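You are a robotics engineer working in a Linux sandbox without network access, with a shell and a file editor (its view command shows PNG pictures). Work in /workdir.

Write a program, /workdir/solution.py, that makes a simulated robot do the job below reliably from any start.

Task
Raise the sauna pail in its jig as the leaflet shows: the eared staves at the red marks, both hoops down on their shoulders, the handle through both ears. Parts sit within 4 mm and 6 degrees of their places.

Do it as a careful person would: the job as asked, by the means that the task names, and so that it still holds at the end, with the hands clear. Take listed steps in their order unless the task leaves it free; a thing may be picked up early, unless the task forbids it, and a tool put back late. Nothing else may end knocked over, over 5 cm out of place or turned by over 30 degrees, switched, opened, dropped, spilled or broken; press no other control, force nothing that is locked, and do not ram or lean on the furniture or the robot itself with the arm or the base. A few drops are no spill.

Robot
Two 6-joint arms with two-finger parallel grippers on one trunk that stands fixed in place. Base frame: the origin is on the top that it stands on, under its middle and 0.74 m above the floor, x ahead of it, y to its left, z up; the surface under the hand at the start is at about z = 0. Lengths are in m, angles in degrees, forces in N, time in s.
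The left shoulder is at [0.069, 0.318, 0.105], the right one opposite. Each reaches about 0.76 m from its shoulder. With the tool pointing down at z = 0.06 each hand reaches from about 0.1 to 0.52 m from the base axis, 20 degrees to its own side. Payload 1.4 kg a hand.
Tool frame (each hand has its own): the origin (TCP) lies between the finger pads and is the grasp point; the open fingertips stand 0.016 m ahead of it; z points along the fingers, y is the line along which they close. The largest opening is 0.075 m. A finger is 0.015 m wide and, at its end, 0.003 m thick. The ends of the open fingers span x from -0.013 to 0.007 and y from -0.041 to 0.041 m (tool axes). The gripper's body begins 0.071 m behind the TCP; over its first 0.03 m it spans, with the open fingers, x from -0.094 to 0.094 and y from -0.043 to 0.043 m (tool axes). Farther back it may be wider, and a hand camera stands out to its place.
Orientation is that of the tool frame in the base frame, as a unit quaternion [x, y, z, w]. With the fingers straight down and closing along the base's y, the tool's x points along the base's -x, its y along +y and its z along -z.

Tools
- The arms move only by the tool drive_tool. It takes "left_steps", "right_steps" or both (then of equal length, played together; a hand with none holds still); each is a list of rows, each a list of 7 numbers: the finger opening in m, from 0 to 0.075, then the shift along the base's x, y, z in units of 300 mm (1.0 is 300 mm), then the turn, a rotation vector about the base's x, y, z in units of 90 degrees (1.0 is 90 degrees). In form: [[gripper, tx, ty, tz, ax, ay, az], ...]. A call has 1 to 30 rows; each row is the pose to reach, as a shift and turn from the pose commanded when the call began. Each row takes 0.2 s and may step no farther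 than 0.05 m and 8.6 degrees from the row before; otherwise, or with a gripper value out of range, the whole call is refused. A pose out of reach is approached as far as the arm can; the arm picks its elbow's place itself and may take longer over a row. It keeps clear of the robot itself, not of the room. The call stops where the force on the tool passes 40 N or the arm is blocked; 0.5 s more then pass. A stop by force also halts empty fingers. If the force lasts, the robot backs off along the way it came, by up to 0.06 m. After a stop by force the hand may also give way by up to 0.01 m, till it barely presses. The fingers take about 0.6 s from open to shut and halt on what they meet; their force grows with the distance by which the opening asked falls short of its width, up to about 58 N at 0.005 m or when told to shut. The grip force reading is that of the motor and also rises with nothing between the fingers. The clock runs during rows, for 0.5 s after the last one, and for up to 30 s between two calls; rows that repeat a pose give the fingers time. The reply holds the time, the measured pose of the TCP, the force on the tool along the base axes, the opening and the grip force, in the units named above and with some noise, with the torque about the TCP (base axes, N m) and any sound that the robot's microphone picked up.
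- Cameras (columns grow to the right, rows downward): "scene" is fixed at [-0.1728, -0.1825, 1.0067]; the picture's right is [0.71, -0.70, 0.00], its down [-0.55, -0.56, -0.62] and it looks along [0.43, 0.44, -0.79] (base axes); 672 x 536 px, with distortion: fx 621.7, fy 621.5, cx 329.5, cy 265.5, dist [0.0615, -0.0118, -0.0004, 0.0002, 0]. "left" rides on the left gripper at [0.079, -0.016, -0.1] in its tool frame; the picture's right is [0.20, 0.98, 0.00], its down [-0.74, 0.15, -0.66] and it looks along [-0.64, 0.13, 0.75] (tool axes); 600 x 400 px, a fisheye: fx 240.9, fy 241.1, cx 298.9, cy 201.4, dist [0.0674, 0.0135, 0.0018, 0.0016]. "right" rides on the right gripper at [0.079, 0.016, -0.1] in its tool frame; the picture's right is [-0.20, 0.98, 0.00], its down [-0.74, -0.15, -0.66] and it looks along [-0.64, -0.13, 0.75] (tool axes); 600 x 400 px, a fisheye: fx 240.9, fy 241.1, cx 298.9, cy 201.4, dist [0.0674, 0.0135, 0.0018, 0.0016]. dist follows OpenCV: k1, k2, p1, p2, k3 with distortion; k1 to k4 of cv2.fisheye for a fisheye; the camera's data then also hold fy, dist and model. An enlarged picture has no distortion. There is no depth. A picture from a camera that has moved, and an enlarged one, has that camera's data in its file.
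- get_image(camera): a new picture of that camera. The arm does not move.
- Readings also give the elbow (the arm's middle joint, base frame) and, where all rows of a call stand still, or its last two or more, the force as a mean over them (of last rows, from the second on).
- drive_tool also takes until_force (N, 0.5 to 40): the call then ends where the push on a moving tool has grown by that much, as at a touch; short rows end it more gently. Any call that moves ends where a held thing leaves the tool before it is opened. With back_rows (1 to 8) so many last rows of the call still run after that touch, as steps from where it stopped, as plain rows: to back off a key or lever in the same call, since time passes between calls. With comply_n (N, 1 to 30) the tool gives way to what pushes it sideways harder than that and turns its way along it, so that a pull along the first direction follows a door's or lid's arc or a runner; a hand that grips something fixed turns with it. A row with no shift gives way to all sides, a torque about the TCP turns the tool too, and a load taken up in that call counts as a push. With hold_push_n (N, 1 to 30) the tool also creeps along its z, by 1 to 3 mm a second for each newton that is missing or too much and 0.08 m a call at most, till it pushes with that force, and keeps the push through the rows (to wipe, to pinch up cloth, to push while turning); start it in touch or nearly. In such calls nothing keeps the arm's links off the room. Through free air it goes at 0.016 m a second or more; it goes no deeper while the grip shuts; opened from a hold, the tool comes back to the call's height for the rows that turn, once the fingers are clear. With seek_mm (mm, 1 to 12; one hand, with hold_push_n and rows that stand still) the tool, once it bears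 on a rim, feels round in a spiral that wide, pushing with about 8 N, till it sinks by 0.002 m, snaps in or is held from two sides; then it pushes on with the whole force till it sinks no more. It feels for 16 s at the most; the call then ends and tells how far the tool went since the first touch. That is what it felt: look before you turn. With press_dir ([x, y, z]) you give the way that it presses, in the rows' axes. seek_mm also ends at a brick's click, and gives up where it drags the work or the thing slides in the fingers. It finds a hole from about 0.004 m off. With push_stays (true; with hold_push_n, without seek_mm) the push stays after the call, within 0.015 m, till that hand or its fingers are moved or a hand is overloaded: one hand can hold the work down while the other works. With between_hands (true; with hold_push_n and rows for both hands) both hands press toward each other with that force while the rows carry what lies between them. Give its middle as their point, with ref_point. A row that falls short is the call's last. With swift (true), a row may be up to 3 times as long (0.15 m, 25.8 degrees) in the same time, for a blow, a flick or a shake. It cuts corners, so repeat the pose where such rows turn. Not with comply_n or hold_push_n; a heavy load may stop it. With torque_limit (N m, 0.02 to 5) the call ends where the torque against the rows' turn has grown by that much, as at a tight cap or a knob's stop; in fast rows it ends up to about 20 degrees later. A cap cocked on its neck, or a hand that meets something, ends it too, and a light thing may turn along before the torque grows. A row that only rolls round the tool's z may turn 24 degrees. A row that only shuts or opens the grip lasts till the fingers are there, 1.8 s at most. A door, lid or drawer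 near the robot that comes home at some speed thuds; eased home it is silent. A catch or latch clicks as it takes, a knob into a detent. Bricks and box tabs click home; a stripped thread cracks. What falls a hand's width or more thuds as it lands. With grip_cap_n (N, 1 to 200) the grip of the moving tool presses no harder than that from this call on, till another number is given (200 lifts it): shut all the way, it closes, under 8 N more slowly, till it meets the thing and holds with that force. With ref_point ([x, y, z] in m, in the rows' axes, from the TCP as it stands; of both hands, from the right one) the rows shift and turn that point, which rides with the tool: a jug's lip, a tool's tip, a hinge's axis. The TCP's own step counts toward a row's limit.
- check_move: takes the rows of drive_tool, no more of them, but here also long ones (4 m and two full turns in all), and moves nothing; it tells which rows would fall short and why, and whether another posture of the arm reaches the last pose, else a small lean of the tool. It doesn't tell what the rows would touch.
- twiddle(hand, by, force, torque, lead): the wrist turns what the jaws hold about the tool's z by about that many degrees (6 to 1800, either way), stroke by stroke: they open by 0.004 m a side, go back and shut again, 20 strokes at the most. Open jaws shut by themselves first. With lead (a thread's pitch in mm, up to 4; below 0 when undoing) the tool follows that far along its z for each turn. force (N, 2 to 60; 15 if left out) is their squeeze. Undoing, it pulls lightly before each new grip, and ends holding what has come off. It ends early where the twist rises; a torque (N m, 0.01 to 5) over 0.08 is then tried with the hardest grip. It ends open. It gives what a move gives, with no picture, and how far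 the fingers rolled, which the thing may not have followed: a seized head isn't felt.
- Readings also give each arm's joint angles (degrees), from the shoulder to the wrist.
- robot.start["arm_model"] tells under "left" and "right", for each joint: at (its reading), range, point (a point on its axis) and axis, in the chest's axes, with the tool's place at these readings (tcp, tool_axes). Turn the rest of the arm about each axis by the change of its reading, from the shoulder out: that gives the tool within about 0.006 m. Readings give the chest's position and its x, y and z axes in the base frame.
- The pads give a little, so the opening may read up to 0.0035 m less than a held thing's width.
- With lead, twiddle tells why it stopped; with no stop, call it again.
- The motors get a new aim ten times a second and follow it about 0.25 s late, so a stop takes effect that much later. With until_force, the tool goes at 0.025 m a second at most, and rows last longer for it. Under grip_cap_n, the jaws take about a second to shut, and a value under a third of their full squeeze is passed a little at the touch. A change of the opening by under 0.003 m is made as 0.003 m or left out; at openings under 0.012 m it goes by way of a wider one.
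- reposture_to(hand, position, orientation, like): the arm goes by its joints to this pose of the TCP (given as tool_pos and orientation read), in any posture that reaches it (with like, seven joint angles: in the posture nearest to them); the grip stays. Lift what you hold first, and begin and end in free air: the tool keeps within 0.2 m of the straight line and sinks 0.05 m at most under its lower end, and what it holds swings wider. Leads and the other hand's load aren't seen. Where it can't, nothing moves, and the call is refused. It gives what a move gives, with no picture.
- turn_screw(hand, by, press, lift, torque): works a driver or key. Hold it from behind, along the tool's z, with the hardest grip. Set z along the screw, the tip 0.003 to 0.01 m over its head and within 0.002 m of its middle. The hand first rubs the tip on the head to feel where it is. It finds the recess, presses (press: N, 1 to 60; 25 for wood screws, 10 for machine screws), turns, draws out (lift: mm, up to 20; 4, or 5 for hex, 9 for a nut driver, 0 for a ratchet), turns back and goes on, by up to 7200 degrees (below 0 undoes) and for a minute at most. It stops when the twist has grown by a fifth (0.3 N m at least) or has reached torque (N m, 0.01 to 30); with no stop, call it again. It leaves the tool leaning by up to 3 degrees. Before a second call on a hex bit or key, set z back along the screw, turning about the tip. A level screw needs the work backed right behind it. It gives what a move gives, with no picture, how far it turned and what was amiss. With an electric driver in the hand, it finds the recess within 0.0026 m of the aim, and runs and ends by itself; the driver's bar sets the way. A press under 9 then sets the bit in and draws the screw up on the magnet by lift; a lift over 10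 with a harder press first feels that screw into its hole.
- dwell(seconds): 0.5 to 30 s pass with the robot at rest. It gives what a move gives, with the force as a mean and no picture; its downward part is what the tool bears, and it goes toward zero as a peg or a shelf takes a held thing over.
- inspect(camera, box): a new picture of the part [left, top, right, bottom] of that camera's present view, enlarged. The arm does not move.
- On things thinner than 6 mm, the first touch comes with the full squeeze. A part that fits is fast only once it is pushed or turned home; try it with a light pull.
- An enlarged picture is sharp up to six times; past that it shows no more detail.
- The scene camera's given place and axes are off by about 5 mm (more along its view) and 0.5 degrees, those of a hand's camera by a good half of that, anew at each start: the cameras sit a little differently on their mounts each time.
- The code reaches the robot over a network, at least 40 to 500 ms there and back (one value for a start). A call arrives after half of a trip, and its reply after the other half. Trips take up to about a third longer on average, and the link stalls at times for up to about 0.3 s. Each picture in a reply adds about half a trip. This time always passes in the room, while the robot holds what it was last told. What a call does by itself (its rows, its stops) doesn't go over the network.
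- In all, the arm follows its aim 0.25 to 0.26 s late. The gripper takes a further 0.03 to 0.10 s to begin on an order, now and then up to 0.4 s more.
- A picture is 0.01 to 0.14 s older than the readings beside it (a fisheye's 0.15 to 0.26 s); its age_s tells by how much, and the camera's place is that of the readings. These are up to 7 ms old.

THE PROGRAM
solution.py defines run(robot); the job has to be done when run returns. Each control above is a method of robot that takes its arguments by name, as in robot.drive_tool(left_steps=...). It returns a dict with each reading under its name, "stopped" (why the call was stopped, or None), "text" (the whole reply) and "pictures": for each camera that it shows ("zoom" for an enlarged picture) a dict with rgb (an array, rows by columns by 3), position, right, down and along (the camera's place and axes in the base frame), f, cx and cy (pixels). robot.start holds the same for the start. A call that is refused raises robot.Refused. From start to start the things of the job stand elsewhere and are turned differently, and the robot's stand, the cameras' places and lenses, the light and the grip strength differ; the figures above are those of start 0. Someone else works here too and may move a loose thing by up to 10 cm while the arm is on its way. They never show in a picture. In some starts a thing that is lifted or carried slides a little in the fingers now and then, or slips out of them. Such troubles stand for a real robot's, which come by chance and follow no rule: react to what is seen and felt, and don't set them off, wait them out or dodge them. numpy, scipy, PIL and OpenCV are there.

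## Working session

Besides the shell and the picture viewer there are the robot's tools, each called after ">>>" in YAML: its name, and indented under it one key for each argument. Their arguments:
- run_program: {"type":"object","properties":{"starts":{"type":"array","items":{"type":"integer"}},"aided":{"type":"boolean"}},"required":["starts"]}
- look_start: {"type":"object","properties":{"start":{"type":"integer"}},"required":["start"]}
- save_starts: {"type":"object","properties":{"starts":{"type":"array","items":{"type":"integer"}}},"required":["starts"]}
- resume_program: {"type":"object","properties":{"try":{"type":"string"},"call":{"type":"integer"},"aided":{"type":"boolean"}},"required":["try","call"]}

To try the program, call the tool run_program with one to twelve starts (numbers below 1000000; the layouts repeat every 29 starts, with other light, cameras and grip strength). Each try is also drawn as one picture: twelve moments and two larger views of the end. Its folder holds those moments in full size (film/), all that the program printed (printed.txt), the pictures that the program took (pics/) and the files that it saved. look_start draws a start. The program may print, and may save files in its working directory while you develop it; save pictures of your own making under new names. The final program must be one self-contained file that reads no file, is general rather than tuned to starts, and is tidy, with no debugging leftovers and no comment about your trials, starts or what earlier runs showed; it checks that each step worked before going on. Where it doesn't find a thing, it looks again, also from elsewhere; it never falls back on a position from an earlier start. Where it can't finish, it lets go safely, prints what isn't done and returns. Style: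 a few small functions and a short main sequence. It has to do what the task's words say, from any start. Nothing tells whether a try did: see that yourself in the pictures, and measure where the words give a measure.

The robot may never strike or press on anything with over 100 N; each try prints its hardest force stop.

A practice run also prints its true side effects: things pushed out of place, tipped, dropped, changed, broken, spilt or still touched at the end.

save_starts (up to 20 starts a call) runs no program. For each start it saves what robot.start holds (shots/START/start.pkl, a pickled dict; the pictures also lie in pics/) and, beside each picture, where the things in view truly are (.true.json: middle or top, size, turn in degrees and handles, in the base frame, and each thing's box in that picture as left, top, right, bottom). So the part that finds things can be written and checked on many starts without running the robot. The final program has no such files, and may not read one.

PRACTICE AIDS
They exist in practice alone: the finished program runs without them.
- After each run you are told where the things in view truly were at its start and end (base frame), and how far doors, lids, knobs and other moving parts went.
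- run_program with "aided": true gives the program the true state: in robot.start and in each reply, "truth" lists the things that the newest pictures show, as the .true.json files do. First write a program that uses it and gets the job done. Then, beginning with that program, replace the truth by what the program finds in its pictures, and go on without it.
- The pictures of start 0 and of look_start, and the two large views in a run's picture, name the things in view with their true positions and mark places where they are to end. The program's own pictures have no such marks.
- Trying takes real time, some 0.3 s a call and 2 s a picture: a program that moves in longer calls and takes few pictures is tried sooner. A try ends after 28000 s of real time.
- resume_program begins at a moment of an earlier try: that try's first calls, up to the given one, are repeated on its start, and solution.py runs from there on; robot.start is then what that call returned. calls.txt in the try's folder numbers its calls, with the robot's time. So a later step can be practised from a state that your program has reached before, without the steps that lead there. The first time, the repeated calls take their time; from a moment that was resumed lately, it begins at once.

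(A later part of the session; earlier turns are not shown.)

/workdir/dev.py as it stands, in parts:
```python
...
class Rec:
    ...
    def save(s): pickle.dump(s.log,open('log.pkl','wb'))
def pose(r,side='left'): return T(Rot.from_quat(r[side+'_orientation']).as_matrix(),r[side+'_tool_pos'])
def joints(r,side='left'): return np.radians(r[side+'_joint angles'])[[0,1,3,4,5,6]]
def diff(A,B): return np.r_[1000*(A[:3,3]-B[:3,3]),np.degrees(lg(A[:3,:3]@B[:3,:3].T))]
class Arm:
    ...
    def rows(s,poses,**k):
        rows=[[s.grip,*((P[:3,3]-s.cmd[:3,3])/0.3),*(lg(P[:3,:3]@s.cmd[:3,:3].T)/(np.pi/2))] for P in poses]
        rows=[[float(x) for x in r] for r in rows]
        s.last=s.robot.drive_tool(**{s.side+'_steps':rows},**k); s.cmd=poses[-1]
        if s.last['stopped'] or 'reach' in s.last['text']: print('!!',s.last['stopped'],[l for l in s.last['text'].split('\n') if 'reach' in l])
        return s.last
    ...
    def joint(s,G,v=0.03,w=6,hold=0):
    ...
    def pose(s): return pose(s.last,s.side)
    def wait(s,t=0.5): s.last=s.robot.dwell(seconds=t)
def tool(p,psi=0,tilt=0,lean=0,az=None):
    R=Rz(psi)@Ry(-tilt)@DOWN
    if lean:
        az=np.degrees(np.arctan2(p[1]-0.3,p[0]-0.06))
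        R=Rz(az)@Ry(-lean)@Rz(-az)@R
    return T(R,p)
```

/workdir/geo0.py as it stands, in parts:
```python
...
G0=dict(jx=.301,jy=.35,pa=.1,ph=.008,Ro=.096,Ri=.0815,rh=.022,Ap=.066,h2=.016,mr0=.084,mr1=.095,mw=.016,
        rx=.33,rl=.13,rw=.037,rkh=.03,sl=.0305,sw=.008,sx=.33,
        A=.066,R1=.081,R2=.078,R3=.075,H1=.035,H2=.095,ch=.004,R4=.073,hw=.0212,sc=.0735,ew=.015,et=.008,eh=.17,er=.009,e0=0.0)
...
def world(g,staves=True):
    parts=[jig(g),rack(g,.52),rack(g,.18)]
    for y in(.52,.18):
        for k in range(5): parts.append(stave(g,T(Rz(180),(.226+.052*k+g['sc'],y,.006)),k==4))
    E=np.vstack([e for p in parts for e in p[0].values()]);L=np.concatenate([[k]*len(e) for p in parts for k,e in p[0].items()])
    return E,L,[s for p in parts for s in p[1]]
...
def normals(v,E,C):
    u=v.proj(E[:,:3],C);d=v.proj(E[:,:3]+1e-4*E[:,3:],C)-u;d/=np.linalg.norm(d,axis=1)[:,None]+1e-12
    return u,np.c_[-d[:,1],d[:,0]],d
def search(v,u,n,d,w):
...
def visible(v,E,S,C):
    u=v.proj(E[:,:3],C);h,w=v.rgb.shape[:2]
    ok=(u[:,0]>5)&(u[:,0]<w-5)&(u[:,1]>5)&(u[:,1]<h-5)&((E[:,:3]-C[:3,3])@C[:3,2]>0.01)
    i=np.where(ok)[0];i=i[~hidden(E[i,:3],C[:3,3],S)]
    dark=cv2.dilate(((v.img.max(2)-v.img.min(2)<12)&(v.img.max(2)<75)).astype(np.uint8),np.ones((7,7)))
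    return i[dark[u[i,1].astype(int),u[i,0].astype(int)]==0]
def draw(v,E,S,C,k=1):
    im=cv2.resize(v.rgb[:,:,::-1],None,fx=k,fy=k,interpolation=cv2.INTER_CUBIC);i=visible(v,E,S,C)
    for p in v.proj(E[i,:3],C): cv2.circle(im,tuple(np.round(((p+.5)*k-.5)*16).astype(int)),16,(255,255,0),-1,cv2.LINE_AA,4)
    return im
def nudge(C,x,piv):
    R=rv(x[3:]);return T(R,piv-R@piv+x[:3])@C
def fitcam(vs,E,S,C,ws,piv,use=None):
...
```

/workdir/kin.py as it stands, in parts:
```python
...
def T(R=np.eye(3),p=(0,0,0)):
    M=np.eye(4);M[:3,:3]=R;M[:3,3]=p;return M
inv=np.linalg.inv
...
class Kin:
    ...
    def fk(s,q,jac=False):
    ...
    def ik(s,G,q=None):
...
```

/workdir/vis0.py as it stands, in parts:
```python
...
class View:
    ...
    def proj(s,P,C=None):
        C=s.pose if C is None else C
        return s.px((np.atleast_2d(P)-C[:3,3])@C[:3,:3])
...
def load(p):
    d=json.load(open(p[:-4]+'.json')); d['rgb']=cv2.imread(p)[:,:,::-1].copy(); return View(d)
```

View /workdir/v/a.png

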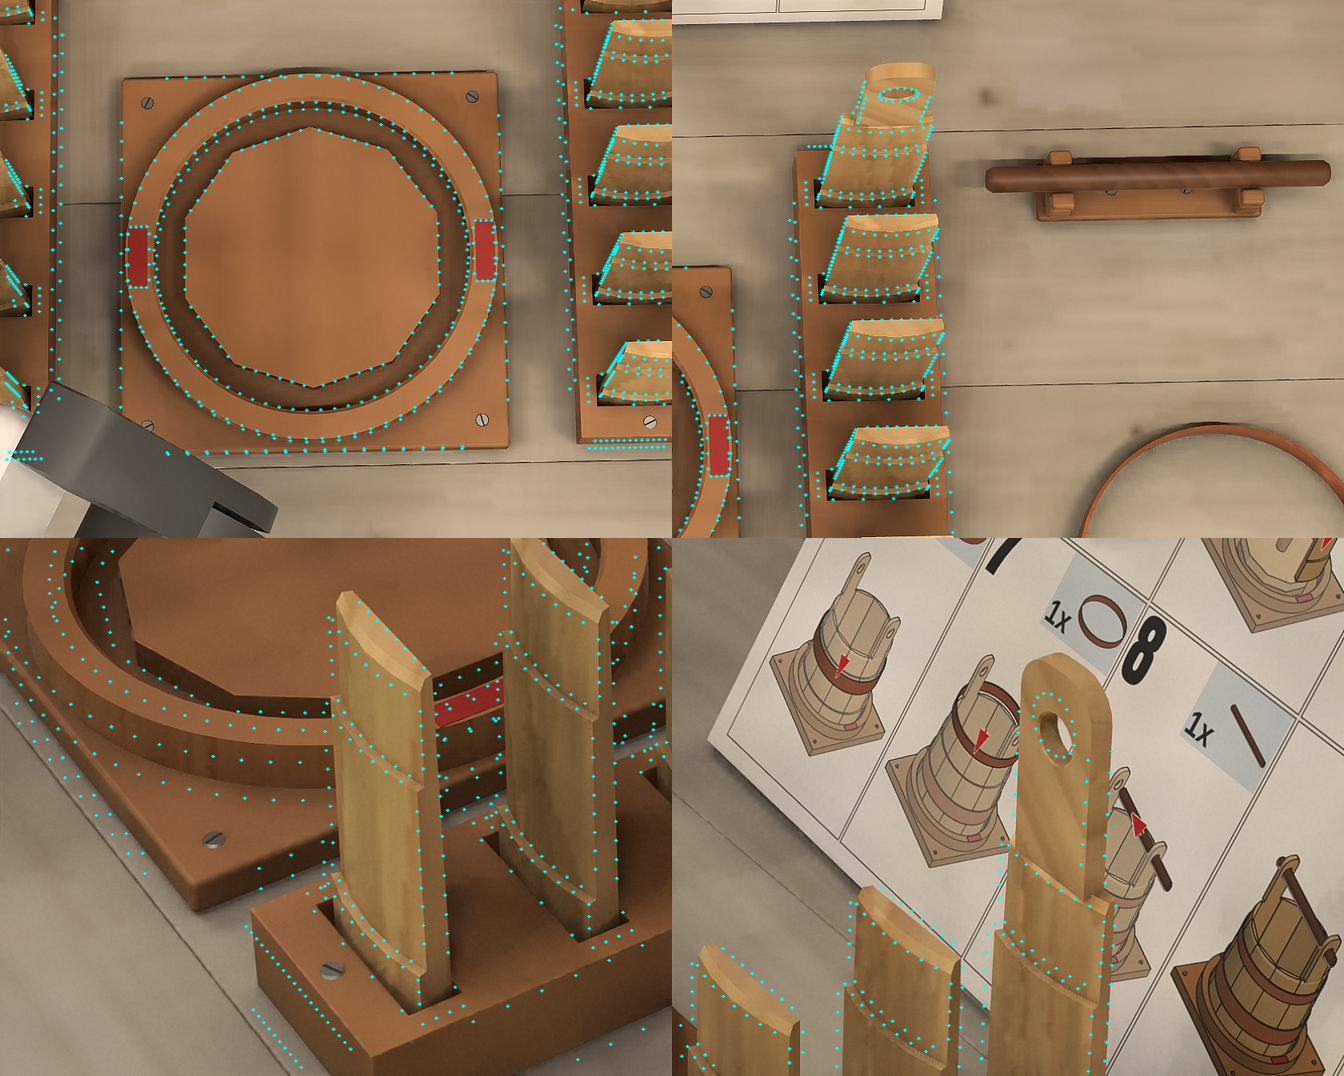

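```bash
cd /workdir; cat > ba0.py <<'E'
from geo0 import *
import pickle
np.set_printoptions(precision=2,suppress=True)
A={k:load(f'runs/004_start10/pics/00{k}_zoom.png') for k in (6,7,8)}
B={k:load(f'runs/005_start5/pics/00{k}_zoom.png') for k in range(1,9)}
def pts(g):
    J=lambda x,y,z:(g['jx']+x,g['jy']+y,z); R=lambda x,y,z,yc=.18:(g['rx']+x,yc+y,z)
    SL=lambda k,a,b,yc=.18:(g['sx']+.052*(k-2)+a*g['sw'],yc+b*g['sl'],g['rkh'])
    ST=lambda k,s,yc=.18:(.226+.052*k+g['sc']-g['A'],yc+s*g['hw'],.131)
    r=g['Ap']/np.cos(np.pi/10);D=lambda a:J(r*np.cos(np.radians(a)),r*np.sin(np.radians(a)),g['h2'])
    pa,ph=g['pa'],g['ph']
    return [(1,B[1],(196,348),J(-pa,-pa,ph)),(1,B[1],(196,375),J(-pa,-pa,0)),(1,B[1],(252,369),R(-g['rl'],g['rw'],g['rkh'])),(1,B[1],(258,445),R(-g['rl'],g['rw'],0)),
    (1,B[1],(373,521),R(-g['rl'],-g['rw'],g['rkh'])),(1,B[1],(318,367),SL(0,-1,1)),(1,B[1],(421,473),SL(0,-1,-1)),(1,B[1],(460,456),SL(0,1,-1)),(1,B[1],(484,299),SL(1,-1,1)),(1,B[1],(585,404),SL(1,-1,-1)),(1,B[1],(628,383),SL(1,1,-1)),
    (1,B[1],(431,135),ST(0,-1)),(1,B[1],(352,53),ST(0,1)),(1,B[2],(1116-672,143),ST(2,-1)),(1,B[2],(1277-672,83),ST(3,-1)),(1,B[2],(1188-672,8),ST(3,1)),
    (1,B[3],(1854-1344,440),R(g['rl'],-g['rw'],g['rkh'])),(1,B[3],(1759-1344,463),SL(4,-1,-1)),(1,B[3],(1796-1344,448),SL(4,1,-1)),
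    (1,B[6],(1953-1344,600-538),R(g['rl'],-g['rw'],g['rkh'],.52)),(1,B[6],(1953-1344,662-538),R(g['rl'],-g['rw'],0,.52)),(1,B[6],(1453-1344,743-538),SL(1,-1,-1,.52)),(1,B[6],(1495-1344,730-538),SL(1,1,-1,.52)),
    (1,B[6],(1858-1344,733-538),J(pa,pa,ph)),(1,B[6],(1555-1344,804-538),J(-g['mw'],g['mr1'],g['rh'])),(1,B[6],(1657-1344,784-538),J(g['mw'],g['mr0'],g['rh'])),
    (1,B[6],(1517-1344,937-538),D(144)),(1,B[6],(1534-1344,1018-538),D(180)),(1,B[1],(135,100),D(180)),(1,B[1],(237,157),D(216)),
    (0,A[6],(122,78),J(pa,pa,ph)),(0,A[6],(497,72),J(pa,-pa,ph)),(0,A[6],(510,446),J(-pa,-pa,ph)),(0,A[6],(310,126),D(0)),(0,A[6],(314,387),D(180)),(0,A[6],(127,226),J(g['mw'],g['mr1'],g['rh'])),(0,A[6],(148,287),J(-g['mw'],g['mr0'],g['rh'])),(0,A[6],(496,280),J(-g['mw'],-g['mr1'],g['rh'])),
    (0,A[6],(577,438),R(-g['rl'],g['rw'],g['rkh'])),(0,A[6],(596,406),SL(0,-1,1)),(0,A[6],(592,305),SL(1,-1,1)),(0,A[7],(123,151),R(g['rl'],g['rw'],g['rkh'])),(0,A[7],(146,303),SL(3,-1,1)),(0,A[7],(263,302),SL(3,-1,-1)),(0,A[7],(146,275),SL(3,1,1)),
    (0,A[7],(938-672,213),ST(3,-1)),(0,A[7],(846-672,214),ST(3,1)),(0,A[7],(948-672,426),ST(1,-1)),(0,A[8],(147,767-538),ST(3,1,.52)),(0,A[8],(238,766-538),ST(3,-1,.52)),(0,A[8],(276,852-538),SL(3,-1,-1,.52)),(0,A[8],(297,699-538),R(g['rl'],-g['rw'],g['rkh'],.52))]
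keys='jx jy pa ph rh Ap h2 mr0 mr1 mw rx rl rw rkh sl sw sx hw'.split()
piv=np.array([.3,.35,0])
def un(x):
    g=dict(G0);g.update(zip(keys,x[12:]));return g,[nudge(A[6].pose,x[:6],piv),nudge(B[1].pose,x[6:12],piv)]
def f(x):
    g,C=un(x);return np.r_[np.concatenate([v.proj(np.array(P),C[c])[0]-uv for c,v,uv,P in pts(g)]),(C[0][:3,3]-A[6].pose[:3,3])/.006,(C[1][:3,3]-B[1].pose[:3,3])/.006]
r=least_squares(f,np.r_[np.zeros(12),[G0[k] for k in keys]],x_scale=.001,loss='soft_l1')
g,C=un(r.x);print({k:round(g[k]*1000,1) for k in keys});print(r.fun)
pickle.dump((g,C),open('ba0.pkl','wb'))
E
python3 ba0.py
```

```text
{'jx': np.float64(300.9), 'jy': np.float64(349.9), 'pa': np.float64(99.4), 'ph': np.float64(10.2), 'rh': np.float64(26.6), 'Ap': np.float64(65.6), 'h2': np.float64(21.2), 'mr0': np.float64(85.0), 'mr1': np.float64(94.5), 'mw': np.float64(16.2), 'rx': np.float64(330.5), 'rl': np.float64(127.7), 'rw': np.float64(35.3), 'rkh': np.float64(27.5), 'sl': np.float64(26.6), 'sw': np.float64(7.4), 'sx': np.float64(330.6), 'hw': np.float64(21.4)}
[ -1.97   0.11   0.96   0.61  -1.56   0.11  -0.3   -0.42   0.55  -1.24
   0.83  -2.01  -8.06   3.91   1.96   0.02   0.28  -1.17  -2.8    0.78
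   1.02   1.82   1.41   2.19  -0.11  -0.59   0.15  -0.33  -0.02  -1.66
  -0.39  -0.27   1.58   2.55  -7.02   0.39  -3.04  -2.08  -1.45  -2.89
   0.78   1.39   0.44   0.52  -0.73   0.33   1.83  -0.41   0.02  -1.58
   0.37   1.82  -0.45  -0.4    0.39  -1.46   1.25   2.54  -0.99   0.21
   0.3    1.53   0.01   0.44  -0.86  -0.06  -0.13   0.05  -0.48   0.33
   0.89  -0.34  -1.96  -0.19   0.07   0.24   3.78  -0.33   0.65  -1.01
   0.51  -1.02   0.86   0.37   0.51  -0.29 -14.21  -1.22  -0.62   0.31
  -0.91   0.96   1.55   1.65   0.36   0.31  -0.12   0.12  -1.66  -0.57
   1.41  -0.87  -1.18   0.05  -0.91  -0.51  -0.06  -0.27   1.2    0.17]
```

```bash
cd /workdir; cat > ba1.py <<'E'
from geo0 import *
import pickle
np.set_printoptions(precision=2,suppress=True,linewidth=200)
from dev import diff
g,C=pickle.load(open('ba0.pkl','rb'))
g.update(Ro=.0965,Ri=.082,H1=.032,H2=.092,eh=.165,sw=.009,sl=.0275)
groups=[[load(f'runs/004_start10/pics/00{k}_zoom.png') for k in (6,7,8)],[load(f'runs/005_start5/pics/00{k}_zoom.png') for k in range(1,7)]]
E,L,S=world(g);piv=np.array([.3,.35,0])
use=~np.isin(L,['plate0','rack0','Ro0','Ri0'])
for k in (28,35,42):
    v=load(f'runs/006_start10/pics/0{k}_zoom.png');best=[]
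    rng=np.random.default_rng(0)
    for t in range(12):
        c,m,n=fitcam([v],E,S,nudge(v.pose,rng.normal(0,1,6)*[.004,.004,.004,.03,.03,.03],v.pose[:3,3]+.13*v.pose[:3,2]),[20,20,14,10,6,4,3],piv,use&np.isin(L,['Ro','Ri','plat','red','plate','rack']))
        best.append((m,n,c))
    best.sort(key=lambda b:b[0]);print([(round(b[0],2),b[1]) for b in best]);C.append(best[0][2]);groups.append([v]);print(diff(C[-1],v.pose))
keys=[k for k in g if k not in('A',)]
def wE(g):
    import geo0
    h=geo0.hull;geo0.hull=lambda *a:None;E=world(g)[0];geo0.hull=h;return E
for w in (8,8,6,6,4,4,3,3,3):
    E,L,S=world(g);ob=[]
    for gi,vs in enumerate(groups):
        for v in vs:
            i=visible(v,E,S,C[gi]);u,n,d=normals(v,E[i],C[gi]);o,st=search(v,u,n,d,w*(1.3 if gi==1 else 1));k=st>.04
            ob.append((gi,v,i[k],u[k]+n[k]*o[k,None],n[k]))
    dE=np.array([(wE({**g,k:g[k]+1e-4})-E)[:,:3]/1e-4 for k in keys]);nc=6*len(C)
    def f(x):
        P=E[:,:3]+np.tensordot(x[nc:],dE,1);Cs=[nudge(c,x[6*j:6*j+6],piv) for j,c in enumerate(C)]
        return np.r_[np.concatenate([((v.proj(P[i],Cs[gi])-t)*n).sum(1) for gi,v,i,t,n in ob]),x[nc:]/.002]
    r=least_squares(f,np.zeros(nc+len(keys)),loss='cauchy',f_scale=w/4,x_scale=.001,max_nfev=15)
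    C=[nudge(c,r.x[6*j:6*j+6],piv) for j,c in enumerate(C)];g.update({k:g[k]+d for k,d in zip(keys,r.x[nc:])})
    print(w,np.median(np.abs(r.fun)))
print({k:round(float(g[k])*1000,2) for k in keys})
for c,vs in zip(C,groups): print(diff(c,vs[0].pose))
pickle.dump((g,C),open('ba1.pkl','wb'))
E,L,S=world(g)
cv2.imwrite('v/a.png',np.hstack([draw(groups[1][0],E,S,C[1]),draw(groups[1][3],E,S,C[1]),draw(groups[3][0],E,S,C[3])[:538]]))
E
time python3 ba1.py
```

```text
[(np.float64(0.43), 329), (np.float64(0.43), 329), (np.float64(0.44), 329), (np.float64(0.44), 329), (np.float64(0.44), 329), (np.float64(0.44), 329), (np.float64(0.44), 329), (np.float64(0.44), 329), (np.float64(0.63), 193), (np.float64(0.75), 153), (np.float64(0.81), 141), (np.float64(0.87), 230)]
[ 0.97 -1.89  1.26 -1.31 -0.97  3.18]
[(np.float64(0.41), 272), (np.float64(0.41), 272), (np.float64(0.41), 272), (np.float64(0.41), 272), (np.float64(0.41), 272), (np.float64(0.41), 272), (np.float64(0.41), 272), (np.float64(0.41), 272), (np.float64(0.41), 272), (np.float64(0.41), 272), (np.float64(0.42), 272), (np.float64(1.03), 127)]
[ 2.06 -1.62  1.98 -1.39 -0.65  3.26]
[(np.float64(0.44), 332), (np.float64(0.44), 332), (np.float64(0.44), 332), (np.float64(0.44), 332), (np.float64(0.45), 332), (np.float64(0.45), 332), (np.float64(0.45), 332), (np.float64(0.45), 332), (np.float64(0.67), 188), (np.float64(0.82), 231), (np.float64(0.87), 154), (np.float64(1.27), 193)]
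[ 1.27 -2.17  0.94 -1.21 -0.95  3.18]
8 0.35871026358377733
8 0.3553971927897153
6 0.3411344922524733
6 0.3408427740058594
4 0.32265452782938814
4 0.3206820044398439
3 0.3110986791274657
3 0.30943754397508066
3 0.3056213138409373
{'jx': 300.51, 'jy': 350.02, 'pa': 99.42, 'ph': 12.11, 'Ro': 96.06, 'Ri': 81.25, 'rh': 27.59, 'Ap': 65.62, 'h2': 21.54, 'mr0': 84.48, 'mr1': 94.51, 'mw': 16.03, 'rx': 330.48, 'rl': 127.96, 'rw': 34.95, 'rkh': 27.57, 'sl': 26.19, 'sw': 8.46, 'sx': 330.74, 'R1': 80.66, 'R2': 77.59, 'R3': 74.39, 'H1': 31.53, 'H2': 92.21, 'ch': 2.01, 'R4': 73.0, 'hw': 21.31, 'sc': 73.83, 'ew': 16.0, 'et': 6.9, 'eh': 168.18, 'er': 7.29, 'e0': 0.01}
[-5.59 -2.03  1.92  0.28  0.1   0.18]
[ 0.67  6.01 -0.99  0.05  0.21  0.36]
[ 1.18 -0.89  1.66 -1.49 -0.87  3.18]
[ 1.73 -1.11  2.27 -1.47 -0.67  3.2 ]
[ 1.5  -1.1   1.37 -1.4  -0.84  3.16]
real	0m38.570s
user	0m45.082s
sys	0m0.205s
```

View /workdir/v/a.png

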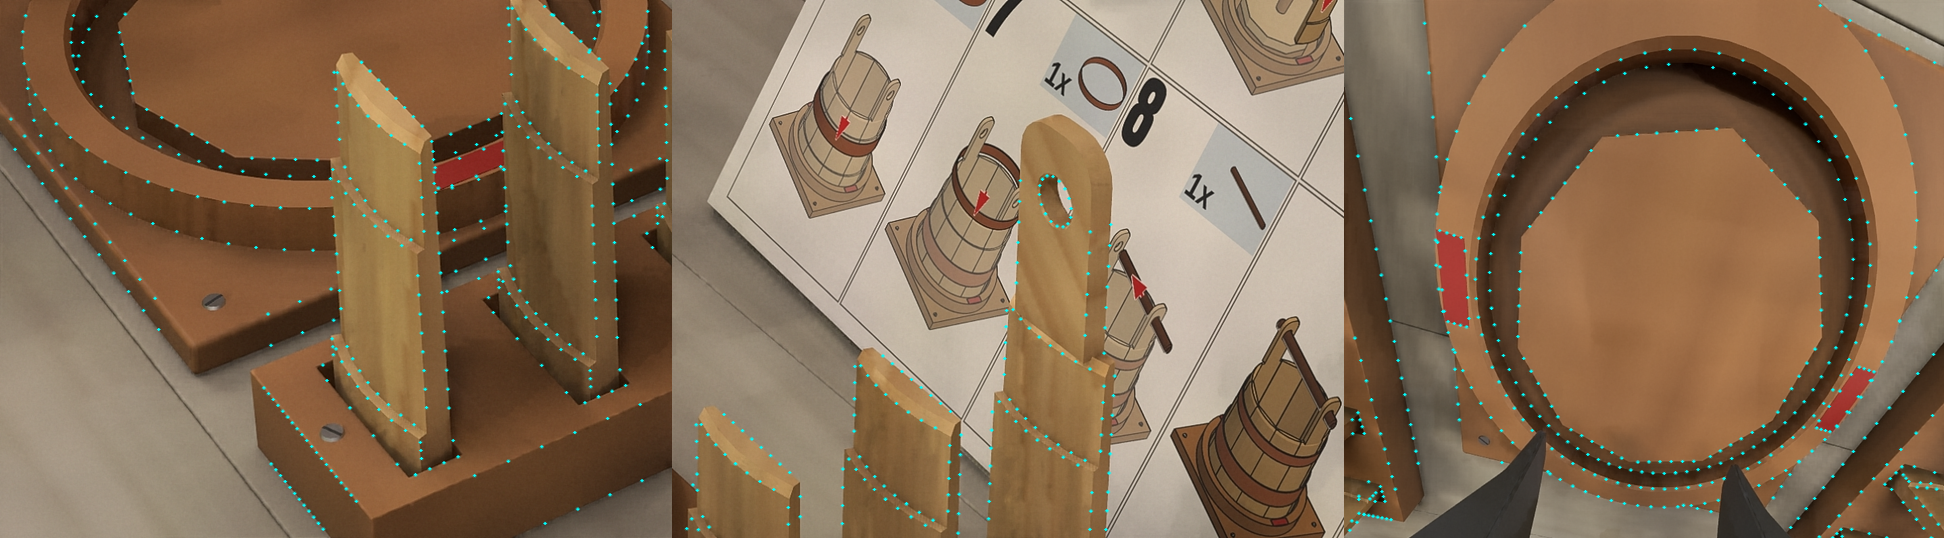

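```bash
cd /workdir; cat > solution.py <<'E'
import sys; sys.path.insert(0,'/workdir')
from dev import *
def run(robot):
    robot=Rec(robot)
    try: main(robot)
    finally: robot.save()
def main(robot):
    a=Arm(robot)
    p=a.cmd[:3,3]
    a.joint(tool((p[0],p[1],0.27),0,0,35))
    a.joint(tool((0.3,0.35,0.26),0,0,30))
    a.joint(tool((0.32,0.35,0.12),0,0,0));a.wait(1)
    q0,_=a.K.ik(a.cmd);sg=np.array([1,1,-1,1,1,1])
    for d in list(np.arange(1,11)*.2)+list(2-np.arange(1,13)*.2)+list(-.4+np.arange(1,9)*.2):
        q=q0+np.radians(d)*sg
        a.rows([a.K.fk(q)]*2);j1=joints(a.last);a.wait(.5)
        print(round(d,2),np.degrees(j1-q0)*sg,np.degrees(joints(a.last)-q0)*sg)
        robot.get_image(camera='left')
    for p,psi,tilt,lean in [((0.3,0.35,0.15),0,0,0),((0.3,0.35,0.15),50,0,0),((0.3,0.35,0.15),90,0,0),((0.3,0.35,0.15),0,0,0),((0.3,0.35,0.15),-50,0,0),((0.3,0.35,0.15),-90,0,0),((0.24,0.35,0.15),-90,0,0),((0.24,0.35,0.15),0,0,0),((0.24,0.35,0.15),90,0,0),((0.36,0.35,0.15),90,0,0),((0.36,0.35,0.15),-90,0,0),((0.3,0.29,0.155),-60,0,0),((0.3,0.41,0.155),60,0,0),((0.33,0.35,0.22),0,0,20),((0.33,0.52,0.24),90,25,0),((0.38,0.54,0.23),90,25,10),((0.226,0.52,0.2),90,15,0),((0.33,0.35,0.24),0,0,25),((0.226,0.18,0.19),-90,15,0),((0.36,0.17,0.23),-90,25,10)]:
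        a.joint(tool(p,psi,tilt,lean),hold=2);a.wait(0.7)
        robot.get_image(camera='left')
E
```

```text
(no output)
```

>>> run_program:
  starts: [10,2]

```text
start 10: the program ran to its end; ended at 171 s after 155 calls; force stops 0; side effects: none; picture: runs/007_start10/film.png
truly, at the start (base frame, m): pail bottom middle [0.575, 0.64, 0.025], turned -85.0 degrees; plain stave middle [0.226, 0.52, 0.069], turned -90.0 degrees; plain stave middle [0.278, 0.52, 0.069], turned -90.0 degrees; plain stave middle [0.33, 0.52, 0.069], turned -90.0 degrees; plain stave middle [0.382, 0.52, 0.069], turned -90.0 degrees; eared stave middle [0.434, 0.519, 0.1], turned -90.0 degrees; plain stave middle [0.226, 0.18, 0.069], turned -90.0 degrees; plain stave middle [0.278, 0.18, 0.069], turned -90.0 degrees; plain stave middle [0.33, 0.18, 0.069], turned -90.0 degrees; plain stave middle [0.382, 0.18, 0.069], turned -90.0 degrees; eared stave middle [0.434, 0.18, 0.1], turned -90.0 degrees; broad hoop middle [0.265, 0.672, 0.011], turned -87.0 degrees; narrow hoop middle [0.231, 0.0, 0.007], turned -75.0 degrees; pail handle middle [0.44, 0.025, 0.027], turned -90.0 degrees; new leather middle [0.3, -0.365, 0.008], turned -90.0 degrees; new leather middle [0.25, -0.44, 0.008], turned -90.0 degrees
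truly, at the end (base frame, m): pail bottom middle [0.575, 0.64, 0.025], turned -85.0 degrees; plain stave middle [0.226, 0.52, 0.069], turned -90.0 degrees; plain stave middle [0.278, 0.52, 0.069], turned -90.0 degrees; plain stave middle [0.33, 0.52, 0.069], turned -90.0 degrees; plain stave middle [0.382, 0.52, 0.069], turned -90.0 degrees; eared stave middle [0.434, 0.519, 0.1], turned -90.0 degrees; plain stave middle [0.226, 0.18, 0.069], turned -90.0 degrees; plain stave middle [0.278, 0.18, 0.069], turned -90.0 degrees; plain stave middle [0.33, 0.18, 0.069], turned -90.0 degrees; plain stave middle [0.382, 0.18, 0.069], turned -90.0 degrees; eared stave middle [0.434, 0.18, 0.1], turned -90.0 degrees; broad hoop middle [0.265, 0.672, 0.011], turned -87.0 degrees; narrow hoop middle [0.231, 0.0, 0.007], turned -75.0 degrees; pail handle middle [0.44, 0.025, 0.027], turned -90.0 degrees; new leather middle [0.3, -0.365, 0.008], turned -90.0 degrees; new leather middle [0.25, -0.44, 0.008], turned -90.0 degrees
0.2 [ 0.03 -0.48  0.7   0.58  0.7  -0.18] [ 0.03 -0.48  0.7   0.58  0.7  -0.18]
0.4 [ 0.23 -0.08  0.7   0.58  0.7  -0.18] [ 0.23 -0.08  0.7   0.58  0.7  -0.18]
0.6 [ 0.23 -0.08  0.7   0.58  0.7  -0.18] [ 0.23 -0.08  0.7   0.58  0.7  -0.08]
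0.8 [0.43 0.02 0.7  0.68 0.7  0.42] [0.43 0.12 0.7  0.68 0.7  0.42]
1.0 [0.63 0.42 0.7  0.78 0.7  0.62] [0.63 0.42 0.7  0.78 0.7  0.62]
1.2 [0.63 0.42 0.7  0.78 0.7  0.62] [0.63 0.42 0.7  0.78 0.7  0.62]
1.4 [0.83 0.62 0.8  0.88 0.8  0.72] [0.83 0.62 0.8  0.88 0.8  0.72]
1.6 [1.03 1.12 0.8  1.08 0.9  0.82] [1.03 1.12 0.8  1.18 0.9  0.82]
1.8 [1.23 1.12 1.1  1.48 1.2  0.92] [1.23 1.12 1.1  1.48 1.3  0.92]
2.0 [1.43 1.22 1.3  1.58 1.3  1.12] [1.43 1.22 1.3  1.58 1.3  1.12]
1.8 [1.53 1.22 1.3  1.48 1.3  1.12] [1.53 1.22 1.4  1.48 1.3  1.12]
1.6 [1.53 1.22 1.5  1.68 1.3  1.12] [1.53 1.22 1.5  1.68 1.3  1.12]
1.4 [1.33 1.22 1.5  1.58 1.2  1.12] [1.33 1.22 1.5  1.58 1.2  1.12]
1.2 [1.33 1.22 1.5  1.58 1.2  1.12] [1.33 1.22 1.5  1.58 1.2  1.12]
1.0 [1.23 1.22 1.5  1.48 1.2  1.12] [1.23 1.22 1.5  1.48 1.2  1.12]
0.8 [0.93 1.12 1.5  1.48 1.1  0.92] [0.93 1.12 1.5  1.48 1.1  0.92]
0.6 [0.93 1.12 1.5  1.48 1.1  0.92] [0.93 1.12 1.5  1.48 1.1  0.92]
0.4 [0.83 1.12 1.2  0.98 1.1  0.92] [0.83 1.12 1.1  0.98 1.   0.82]
0.2 [0.73 1.12 1.1  0.88 1.   0.82] [0.73 1.12 1.1  0.88 1.   0.82]
0.0 [0.23 1.02 0.9  0.68 0.5  0.52] [0.23 1.02 0.8  0.68 0.5  0.52]
-0.2 [0.13 1.02 0.6  0.48 0.5  0.32] [0.13 1.02 0.5  0.48 0.5  0.32]
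-0.4 [-0.07  0.52  0.2   0.08  0.4   0.22] [-0.07  0.52  0.2   0.08  0.4   0.22]
-0.2 [-0.07  0.52  0.2   0.08  0.4   0.12] [-0.07  0.52  0.2   0.08  0.4   0.02]
0.0 [-0.07  0.52  0.2   0.08  0.4   0.02] [-0.07  0.52  0.2   0.08  0.4   0.02]
0.2 [0.03 0.52 0.2  0.18 0.5  0.12] [0.03 0.52 0.2  0.18 0.5  0.12]
0.4 [0.13 0.52 0.2  0.28 0.5  0.12] [0.13 0.52 0.2  0.28 0.5  0.12]
0.6 [0.23 0.52 0.2  0.18 0.5  0.12] [0.23 0.52 0.3  0.18 0.5  0.12]
0.8 [0.53 0.62 0.3  0.58 0.6  0.32] [0.53 0.62 0.3  0.58 0.6  0.32]
1.0 [0.63 0.62 0.3  0.58 0.6  0.52] [0.63 0.62 0.4  0.58 0.6  0.52]
1.2 [0.83 0.62 0.7  0.98 0.6  0.52] [0.83 0.62 0.7  0.98 0.6  0.52]
IK! True [-35.07  15.23  59.85  89.92 110.24  52.24]
!! None ['left hand out of reach, approached as far as the arm can: row 15 (row 15: joint 4 at its end (1 is at the shoulder); short by 0.006 m and 3.0 degrees)']

start 2: the program ran to its end; ended at 162 s after 155 calls; force stops 0; side effects: none; picture: runs/007_start2/film.png
truly, at the start (base frame, m): pail bottom middle [0.479, 0.657, 0.025], turned -120.0 degrees; plain stave middle [0.226, 0.52, 0.069], turned -90.0 degrees; plain stave middle [0.278, 0.52, 0.069], turned -90.0 degrees; plain stave middle [0.33, 0.52, 0.069], turned -90.0 degrees; plain stave middle [0.382, 0.52, 0.069], turned -90.0 degrees; eared stave middle [0.434, 0.52, 0.1], turned -90.0 degrees; plain stave middle [0.226, 0.18, 0.069], turned -90.0 degrees; plain stave middle [0.278, 0.18, 0.069], turned -90.0 degrees; plain stave middle [0.33, 0.18, 0.069], turned -90.0 degrees; plain stave middle [0.382, 0.18, 0.069], turned -90.0 degrees; eared stave middle [0.434, 0.18, 0.1], turned -90.0 degrees; broad hoop middle [0.27, 0.708, 0.011], turned -96.0 degrees; narrow hoop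 middle [0.183, 0.006, 0.007], turned -83.0 degrees; pail handle middle [0.44, 0.025, 0.027], turned -90.0 degrees; new leather middle [0.3, -0.365, 0.008], turned -90.0 degrees; new leather middle [0.25, -0.44, 0.008], turned -90.0 degrees
truly, at the end (base frame, m): pail bottom middle [0.479, 0.657, 0.025], turned -120.0 degrees; plain stave middle [0.226, 0.52, 0.069], turned -90.0 degrees; plain stave middle [0.278, 0.52, 0.069], turned -90.0 degrees; plain stave middle [0.33, 0.52, 0.069], turned -90.0 degrees; plain stave middle [0.382, 0.52, 0.069], turned -90.0 degrees; eared stave middle [0.434, 0.52, 0.1], turned -90.0 degrees; plain stave middle [0.226, 0.18, 0.069], turned -90.0 degrees; plain stave middle [0.278, 0.18, 0.069], turned -90.0 degrees; plain stave middle [0.33, 0.18, 0.069], turned -90.0 degrees; plain stave middle [0.382, 0.18, 0.069], turned -90.0 degrees; eared stave middle [0.434, 0.18, 0.1], turned -90.0 degrees; broad hoop middle [0.27, 0.708, 0.011], turned -96.0 degrees; narrow hoop middle [0.183, 0.006, 0.007], turned -83.0 degrees; pail handle middle [0.44, 0.025, 0.027], turned -90.0 degrees; new leather middle [0.3, -0.365, 0.008], turned -90.0 degrees; new leather middle [0.25, -0.44, 0.008], turned -90.0 degrees
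0.2 [-0.14 -0.92 -0.05  0.38  0.5  -0.44] [-0.14 -0.92 -0.05  0.38  0.5  -0.44]
0.4 [-0.14 -0.92 -0.05  0.38  0.5  -0.44] [-0.14 -0.82 -0.05  0.38  0.5  -0.44]
0.6 [ 0.16 -0.22 -0.05  0.48  0.5   0.06] [ 0.16 -0.22 -0.05  0.48  0.5   0.06]
0.8 [ 0.26 -0.22 -0.05  0.48  0.5   0.16] [ 0.26 -0.22 -0.05  0.48  0.5   0.16]
1.0 [0.66 0.38 0.35 0.88 0.6  0.36] [0.66 0.38 0.35 0.88 0.6  0.36]
1.2 [0.86 0.38 0.45 0.88 0.6  0.56] [0.86 0.38 0.45 0.88 0.6  0.56]
1.4 [1.16 0.68 0.55 1.08 1.   1.16] [1.16 0.68 0.55 1.08 1.   1.26]
1.6 [1.16 0.68 0.55 1.08 1.   1.26] [1.16 0.68 0.65 1.08 1.   1.26]
1.8 [1.56 0.98 0.95 1.48 1.3  1.46] [1.56 1.08 0.95 1.48 1.3  1.46]
2.0 [1.66 1.08 0.95 1.48 1.4  1.66] [1.76 1.08 1.05 1.48 1.4  1.66]
1.8 [1.66 1.08 1.05 1.48 1.4  1.66] [1.66 1.18 1.05 1.48 1.4  1.66]
1.6 [1.66 1.18 1.05 1.48 1.4  1.66] [1.66 1.18 1.15 1.48 1.4  1.66]
1.4 [1.56 1.18 1.15 1.48 1.3  1.66] [1.56 1.18 1.15 1.48 1.3  1.66]
1.2 [1.46 1.18 1.15 1.48 1.3  1.66] [1.46 1.18 1.15 1.48 1.3  1.66]
1.0 [1.36 1.18 1.15 1.38 1.3  1.66] [1.36 1.18 1.15 1.38 1.3  1.66]
0.8 [1.36 1.18 1.15 1.38 1.3  1.66] [1.26 1.18 1.15 1.38 1.3  1.66]
0.6 [0.86 1.18 1.15 1.28 0.9  0.86] [0.76 1.08 1.15 1.28 0.9  0.76]
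0.4 [0.76 1.08 1.15 1.28 0.9  0.66] [0.76 1.08 1.05 1.28 0.9  0.66]
0.2 [0.56 1.08 1.05 1.08 0.8  0.56] [0.36 1.08 1.05 0.98 0.5  0.46]
0.0 [0.26 1.08 0.85 0.68 0.6  0.46] [0.26 1.08 0.85 0.68 0.6  0.46]
-0.2 [0.26 1.08 0.85 0.68 0.6  0.46] [0.26 1.08 0.75 0.68 0.6  0.46]
-0.4 [-0.24  0.88  0.45  0.28 -0.    0.16] [-0.24  0.88  0.45  0.28 -0.1   0.16]
-0.2 [-0.24  0.78  0.45  0.28 -0.1   0.16] [-0.24  0.78  0.45  0.28 -0.1   0.16]
0.0 [ 0.06  0.88  0.45  0.38 -0.    0.16] [ 0.06  0.78  0.45  0.38 -0.    0.16]
0.2 [ 0.06  0.78  0.45  0.38 -0.    0.16] [ 0.06  0.78  0.45  0.38 -0.    0.16]
0.4 [0.16 0.88 0.45 0.38 0.1  0.26] [0.16 0.78 0.45 0.38 0.1  0.26]
0.6 [0.16 0.78 0.45 0.38 0.1  0.26] [0.16 0.78 0.45 0.38 0.1  0.26]
0.8 [0.46 0.88 0.45 0.58 0.2  0.36] [0.56 0.88 0.45 0.58 0.3  0.46]
1.0 [0.86 0.88 0.45 0.68 0.4  0.56] [0.86 0.88 0.55 0.68 0.5  0.56]
1.2 [0.86 0.88 0.55 0.68 0.5  0.56] [0.86 0.88 0.55 0.68 0.5  0.56]
IK! True [-35.1   15.27  59.79  89.93 110.23  52.21]
!! None ['left hand out of reach, approached as far as the arm can: row 15 (row 15: joint 4 at its end (1 is at the shoulder); short by 0.006 m and 3.0 degrees)']
```

```bash
cd /workdir; cat > ana1.py <<'E'
from geo0 import *
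from dev import *
import pickle,sys
g,_=pickle.load(open('ba1.pkl','rb'))
g.update(jx=.3,jy=.35,rx=.33,sx=.33,ph=.012,rh=.028,h2=.022,rkh=.028,sc=.0733,et=.009)
E,L,S=world(g);use=np.isin(L,['Ro','Ri','plat','red','plate','rack','slot','vin','back','vout'])
E=E[use]
def jac(v,P,C,piv):
    u=v.proj(P,C);return np.stack([(v.proj(P,nudge(C,np.eye(6)[k]*1e-5,piv))-u)/1e-5 for k in range(6)],-1)
def profile(v,u,n,d,w):
    s=np.arange(-w-1,w+1.01,.5);o=np.array([-1.5,0,1.5])
    p=(u[:,None,None]+n[:,None,None]*s[None,:,None,None]+d[:,None,None]*o[None,None,:,None]).reshape(len(u),-1,2).astype(np.float32)
    I=np.log(cv2.remap(v.img,p[...,0],p[...,1],cv2.INTER_LINEAR).reshape(len(u),len(s),3,3).mean(2)+25)
    return s[1:-1],np.linalg.norm(I[:,2:]-I[:,:-2],axis=2)
from scipy.ndimage import gaussian_filter1d
rng=np.random.default_rng(0)
def coarse(v,C,sig,piv):
    for rep in range(3):
        i=visible(v,E,S,C);i=i[rng.permutation(len(i))[:500]];u,n,d=normals(v,E[i],C);J=np.einsum('na,nak->nk',n,jac(v,E[i,:3],C,piv))
        w=int(np.clip(2.5*np.median(np.linalg.norm(J*sig,axis=1)),6,50));s,G=profile(v,u,n,d,w);G=np.minimum(G,.2)
        mu=np.zeros(6);cov=np.diag(sig**2)
        for it in range(6):
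            X=rng.multivariate_normal(mu,cov,1500);sp=np.median(np.sqrt(np.einsum('nk,kl,nl->n',J,cov,J)))
            Gs=gaussian_filter1d(G,max(1,.5*sp),axis=1);idx=np.clip(np.round((X@J.T-s[0])*2).astype(int),0,len(s)-1)
            sc=Gs[np.arange(len(i)),idx].mean(1);el=X[np.argsort(-sc)[:40]];mu=el.mean(0);cov=np.cov(el.T)*1.3
        C=nudge(C,mu,piv);sig=sig*.5
    return C
def fine(v,C,piv,ws=(4,3,2,2)):
    for w in ws:
        i=visible(v,E,S,C);u,n,d=normals(v,E[i],C);o,st=search(v,u,n,d,w);J=np.einsum('na,nak->nk',n,jac(v,E[i,:3],C,piv));x=np.zeros(6)
        for it in range(6):
            r=o-J@x;W=(st>.04)/(1+(r/(w/4))**2);H=J.T@(J*W[:,None]);x=np.linalg.solve(H,J.T@(W*o))
        C=nudge(C,x,piv)
    return C,np.mean((st>.04)&(np.abs(r)<.7)),len(i)
if __name__=='__main__':
  for run in sys.argv[1:]:
    log=pickle.load(open(f'runs/{run}/log.pkl','rb'));out=[];D=np.eye(4);K=Kin(log[0][2])
    for n,k,o in log[1:]:
        if 'left_tool_pos' in o: last=o
        if n!='get_image': continue
        v=View(o['pictures']['left']);piv=v.pose[:3,3]+.13*v.pose[:3,2]
        C=coarse(v,v.pose@D,np.r_[[.003]*3,[.04 if not out else .02]*3],piv);C,fr,m=fine(v,C,piv)
        if fr>.5: D=inv(v.pose)@C
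        out.append((joints(last),v.pose,C,fr,pose(last)))
        Mt=inv(pose(last))@v.pose
        print(np.degrees(joints(last)).round(1),round(fr,2),m,diff(C@inv(Mt),pose(last)))
    pickle.dump((out,K),open(f'runs/{run}/cams.pkl','wb'))
E
time python3 ana1.py 007_start10 | awk 'NR<=30 && NR%2==1 || NR>30'; python3 ana1.py 007_start2 | awk 'NR<=30 && NR%2==1 || NR>30'
```

```text
[-9.3  7.3 96.7 75.4 90.7 -9.5] 0.85 770 [ 0.52  1.83  3.02 -1.3  -0.91  3.12]
[-9.1  7.7 96.7 75.4 90.7 -9.4] 0.85 775 [ 0.92  1.58  2.97 -1.26 -0.93  3.1 ]
[-8.7  8.2 96.7 75.6 90.7 -8.7] 0.85 768 [ 1.3   1.31  2.76 -1.32 -1.05  3.13]
[-8.5  8.4 96.6 75.7 90.8 -8.6] 0.85 764 [ 1.63  1.2   2.6  -1.37 -1.07  3.14]
[-8.1  8.9 96.3 76.3 91.3 -8.4] 0.84 773 [ 1.61  1.07  2.41 -1.35 -1.1   3.15]
[-7.8  9.  96.  76.3 91.3 -8.2] 0.84 777 [ 1.57  1.17  2.57 -1.38 -1.1   3.16]
[-8.   9.  95.9 76.4 91.2 -8.2] 0.85 777 [ 1.51  0.51  2.6  -1.28 -0.99  2.97]
[-8.1  9.  95.9 76.3 91.2 -8.2] 0.84 776 [ 1.29  0.12  2.6  -1.28 -0.89  2.93]
[-8.4  8.9 95.9 76.3 91.1 -8.4] 0.84 773 [ 1.18  0.09  2.46 -1.21 -0.85  2.91]
[-8.6  8.9 96.3 75.7 91.  -8.5] 0.84 766 [ 1.16  0.07  2.57 -1.19 -0.83  2.87]
[-9.2  8.8 96.9 75.3 90.5 -9. ] 0.84 758 [ 1.27 -0.14  2.49 -1.25 -0.79  2.88]
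[-9.4  8.3 97.2 74.9 90.4 -9.3] 0.84 758 [ 1.47  0.14  2.68 -1.21 -0.85  2.89]
[-9.3  8.3 97.2 75.  90.5 -9.2] 0.83 759 [ 1.4   1.15  2.8  -1.28 -0.89  3.03]
[-9.1  8.3 97.1 75.  90.5 -9.2] 0.85 759 [ 1.41  1.77  2.94 -1.3  -0.95  3.14]
[-8.7  8.4 97.  75.4 90.6 -8.8] 0.84 769 [ 1.3   1.27  2.55 -1.38 -1.02  3.14]
[-9.3  4.  96.2 80.7 90.4 -9.2] 0.87 801 [ 1.37 -0.02  2.39 -1.22 -1.03  2.86]
[-16.9   2.8  96.3  81.   90.5  32.1] 0.82 610 [ 2.08  1.26  3.26 -1.14 -1.16  2.71]
[-20.8  -1.9 100.9  81.   90.5  68.1] 0.85 494 [ 2.31  1.97  4.19 -0.97 -0.98  2.84]
[-10.4   3.3  95.9  81.1  90.4  -9.3] 0.87 805 [ 0.91  1.68  2.58 -1.23 -1.03  3.22]
[ -3.9   0.7  98.5  81.1  90.4 -52.9] 0.85 731 [-0.41  1.62  1.97 -1.53 -0.77  3.26]
[ -2.   -6.  104.6  81.1  90.4 -91.2] 0.74 534 [-1.46  1.93  2.08 -1.54 -0.65  3.32]
[ -1.8 -18.8 113.6  84.6  90.4 -91.3] 0.85 552 [-1.42  1.34  1.56 -1.65 -0.8   3.21]
[-12.1  -9.4 108.1  82.4  90.4 -13.3] 0.87 684 [ 0.9  -0.67  2.1  -1.22 -1.13  2.78]
[-27.4 -14.2 111.1  82.6  90.4  61.7] 0.81 468 [ 2.31  2.06  3.69 -1.04 -1.24  2.8 ]
[-17.5   8.9  89.5  82.   90.3  72.4] 0.82 531 [ 1.34  3.82  4.47 -1.05 -0.86  3.13]
[ -1.6   7.2  91.6  81.9  90.2 -91.1] 0.74 510 [-1.24  2.19  2.6  -1.38 -0.5   3.33]
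[  9.9   0.3  97.5  82.2  90.1 -50.2] 0.82 595 [-0.66  1.28  2.02 -1.48 -0.43  3.13]
[-29.2   6.   91.6  82.3  90.4  29.6] 0.84 460 [ 2.54  1.89  3.32 -1.12 -1.35  2.84]
[-9.  -4.1 88.1 78.5 90.6 -8.1] 0.85 716 [-1.78  1.23  2.56 -2.19 -0.9   2.63]
[-32.3  12.   64.5  87.2 107.7  45.7] 0.9 353 [ 1.45  0.22  2.74 -1.49 -2.35  2.02]
[-31.2  13.2  65.9  75.  109.2  47.3] 0.91 259 [-0.18  1.75  2.73 -1.88 -2.43  1.99]
[-50.1  -1.8  88.4  80.3  97.3  31. ] 0.83 344 [ 2.4   1.77  1.8  -1.11 -2.24  2.57]
[ -5.   -5.2  84.8  78.7  90.2 -12.5] 0.88 624 [-2.7   1.18  2.53 -2.29 -0.74  2.52]
[ 39.  -10.2  98.1  85.   78.  -57.6] 0.83 315 [-2.83  2.45  1.48 -0.68  0.8   2.99]
[ 21.4   4.1  77.9  82.3  67.3 -75.3] 0.85 170 [-4.25  2.61  3.16 -1.14  1.17  2.38]
[-9.5  6.9 97.4 75.2 90.5 -9.8] 0.81 839 [ 1.41  3.39 -1.44 -1.3  -1.99 -1.32]
[-9.2  7.6 97.4 75.3 90.5 -9.3] 0.79 836 [ 1.72  2.99 -1.83 -1.46 -2.04 -1.31]
[-8.7  8.2 97.  75.7 90.6 -9. ] 0.81 822 [ 1.89  3.13 -1.99 -1.51 -2.08 -1.3 ]
[-8.2  8.5 96.8 75.9 91.  -8.1] 0.8 813 [ 2.08  2.87 -2.03 -1.51 -2.08 -1.27]
[-7.8  8.9 96.4 76.3 91.3 -7.9] 0.8 831 [ 1.97  2.99 -2.14 -1.53 -2.06 -1.26]
[-7.7  9.  96.3 76.3 91.4 -7.7] 0.81 832 [ 2.06  2.69 -2.08 -1.56 -2.02 -1.31]
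[-7.8  9.  96.2 76.3 91.3 -7.7] 0.8 831 [ 2.08  2.15 -1.96 -1.47 -2.01 -1.43]
[-8.   9.  96.2 76.2 91.3 -7.7] 0.82 818 [ 1.77  1.9  -1.9  -1.46 -1.87 -1.53]
[-8.6  8.9 96.2 76.1 90.9 -8.6] 0.81 827 [ 1.81  1.88 -1.75 -1.4  -1.87 -1.52]
[-9.   8.9 96.3 75.8 90.5 -8.9] 0.81 824 [ 1.73  1.9  -1.89 -1.37 -1.86 -1.54]
[-9.1  8.9 96.6 75.5 90.6 -8.9] 0.81 820 [ 1.73  2.08 -2.02 -1.38 -1.85 -1.53]
[-9.6  8.6 96.9 75.1 89.9 -9.2] 0.8 817 [ 1.64  2.14 -1.93 -1.35 -1.89 -1.53]
[-9.3  8.6 96.9 75.2 90.  -9.2] 0.79 820 [ 1.85  2.96 -1.96 -1.44 -1.95 -1.28]
[-9.2  8.6 96.9 75.2 90.1 -9.1] 0.8 820 [ 2.07  3.04 -1.93 -1.48 -2.   -1.29]
[-8.5  8.7 96.8 75.5 90.5 -8.8] 0.81 823 [ 2.23  3.02 -1.95 -1.49 -2.06 -1.27]
[-9.6  4.4 95.5 80.9 90.3 -9.4] 0.84 880 [ 2.21  2.03 -2.17 -1.38 -2.06 -1.56]
[-16.9   3.2  95.7  81.1  90.3  32.4] 0.81 663 [-1.64  3.5  -1.02 -0.97 -2.01 -1.65]
[-21.2  -2.3 101.3  80.9  90.3  68.1] 0.78 548 [-4.29  1.75  0.07 -0.84 -1.7  -1.55]
[-10.1   3.1  96.   81.1  90.2  -9.2] 0.83 891 [ 1.5   3.25 -1.99 -1.37 -2.08 -1.23]
[ -3.7   0.4  98.6  81.   90.2 -52.9] 0.8 750 [ 3.65 -0.81 -2.1  -1.87 -1.74 -1.19]
[ -1.5  -5.8 104.5  81.1  90.2 -90.8] 0.7 565 [ 2.11 -4.4  -1.41 -2.01 -1.68 -1.16]
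[ -1.6 -19.2 114.6  83.9  90.2 -91.1] 0.81 525 [ 2.86 -5.17 -1.95 -2.11 -1.64 -1.38]
[-12.1  -9.6 108.3  82.3  90.2 -12.8] 0.75 822 [ 1.68  1.64 -2.47 -1.38 -2.25 -1.65]
[-27.1 -14.1 111.   82.4  90.2  62.1] 0.76 526 [-3.78  1.77 -0.34 -0.61 -1.9  -1.54]
[-17.5   8.6  89.9  81.6  90.1  72.2] 0.7 613 [-5.04  3.13  0.63 -0.94 -1.61 -1.3 ]
[ -1.6   7.5  91.4  81.6  90.  -90.6] 0.67 597 [ 2.58 -3.79 -0.9  -1.9  -1.47 -1.11]
[ 10.1   0.   97.9  81.9  89.8 -50. ] 0.83 568 [ 2.99 -2.43 -1.72 -2.01 -1.36 -1.32]
[-29.2   6.1  91.3  82.4  90.3  30.3] 0.79 532 [-2.52  4.94 -1.25 -0.88 -2.29 -1.65]
[-8.8 -3.8 87.9 78.4 90.2 -8.1] 0.87 686 [ 0.46  3.39  0.36 -0.85 -1.68 -1.63]
[-32.1  12.1  64.4  87.2 108.   46. ] 0.91 349 [-4.94  3.06 -0.01 -0.77 -1.36 -2.08]
[-30.9  12.5  67.8  74.  109.3  47.5] 0.93 247 [-6.41  4.75  0.5  -0.66 -1.02 -1.85]
[-50.2  -2.   88.8  80.   96.9  30.9] 0.85 325 [-4.64  5.35 -1.58 -0.33 -1.78 -1.81]
[ -5.   -5.8  85.9  78.7  90.1 -12.7] 0.86 615 [ 0.55  3.03  1.29 -0.7  -1.66 -1.68]
[ 39.1 -10.2  98.5  84.5  78.1 -57.6] 0.86 313 [-0.75 -7.41 -1.72 -1.67 -1.05 -1.31]
[ 21.6   5.   76.5  82.9  66.9 -75.3] 0.92 127 [-0.48 -6.44  2.71 -1.49 -1.7  -1.6 ]
real	0m20.874s
user	0m34.676s
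sys	0m0.472s
```

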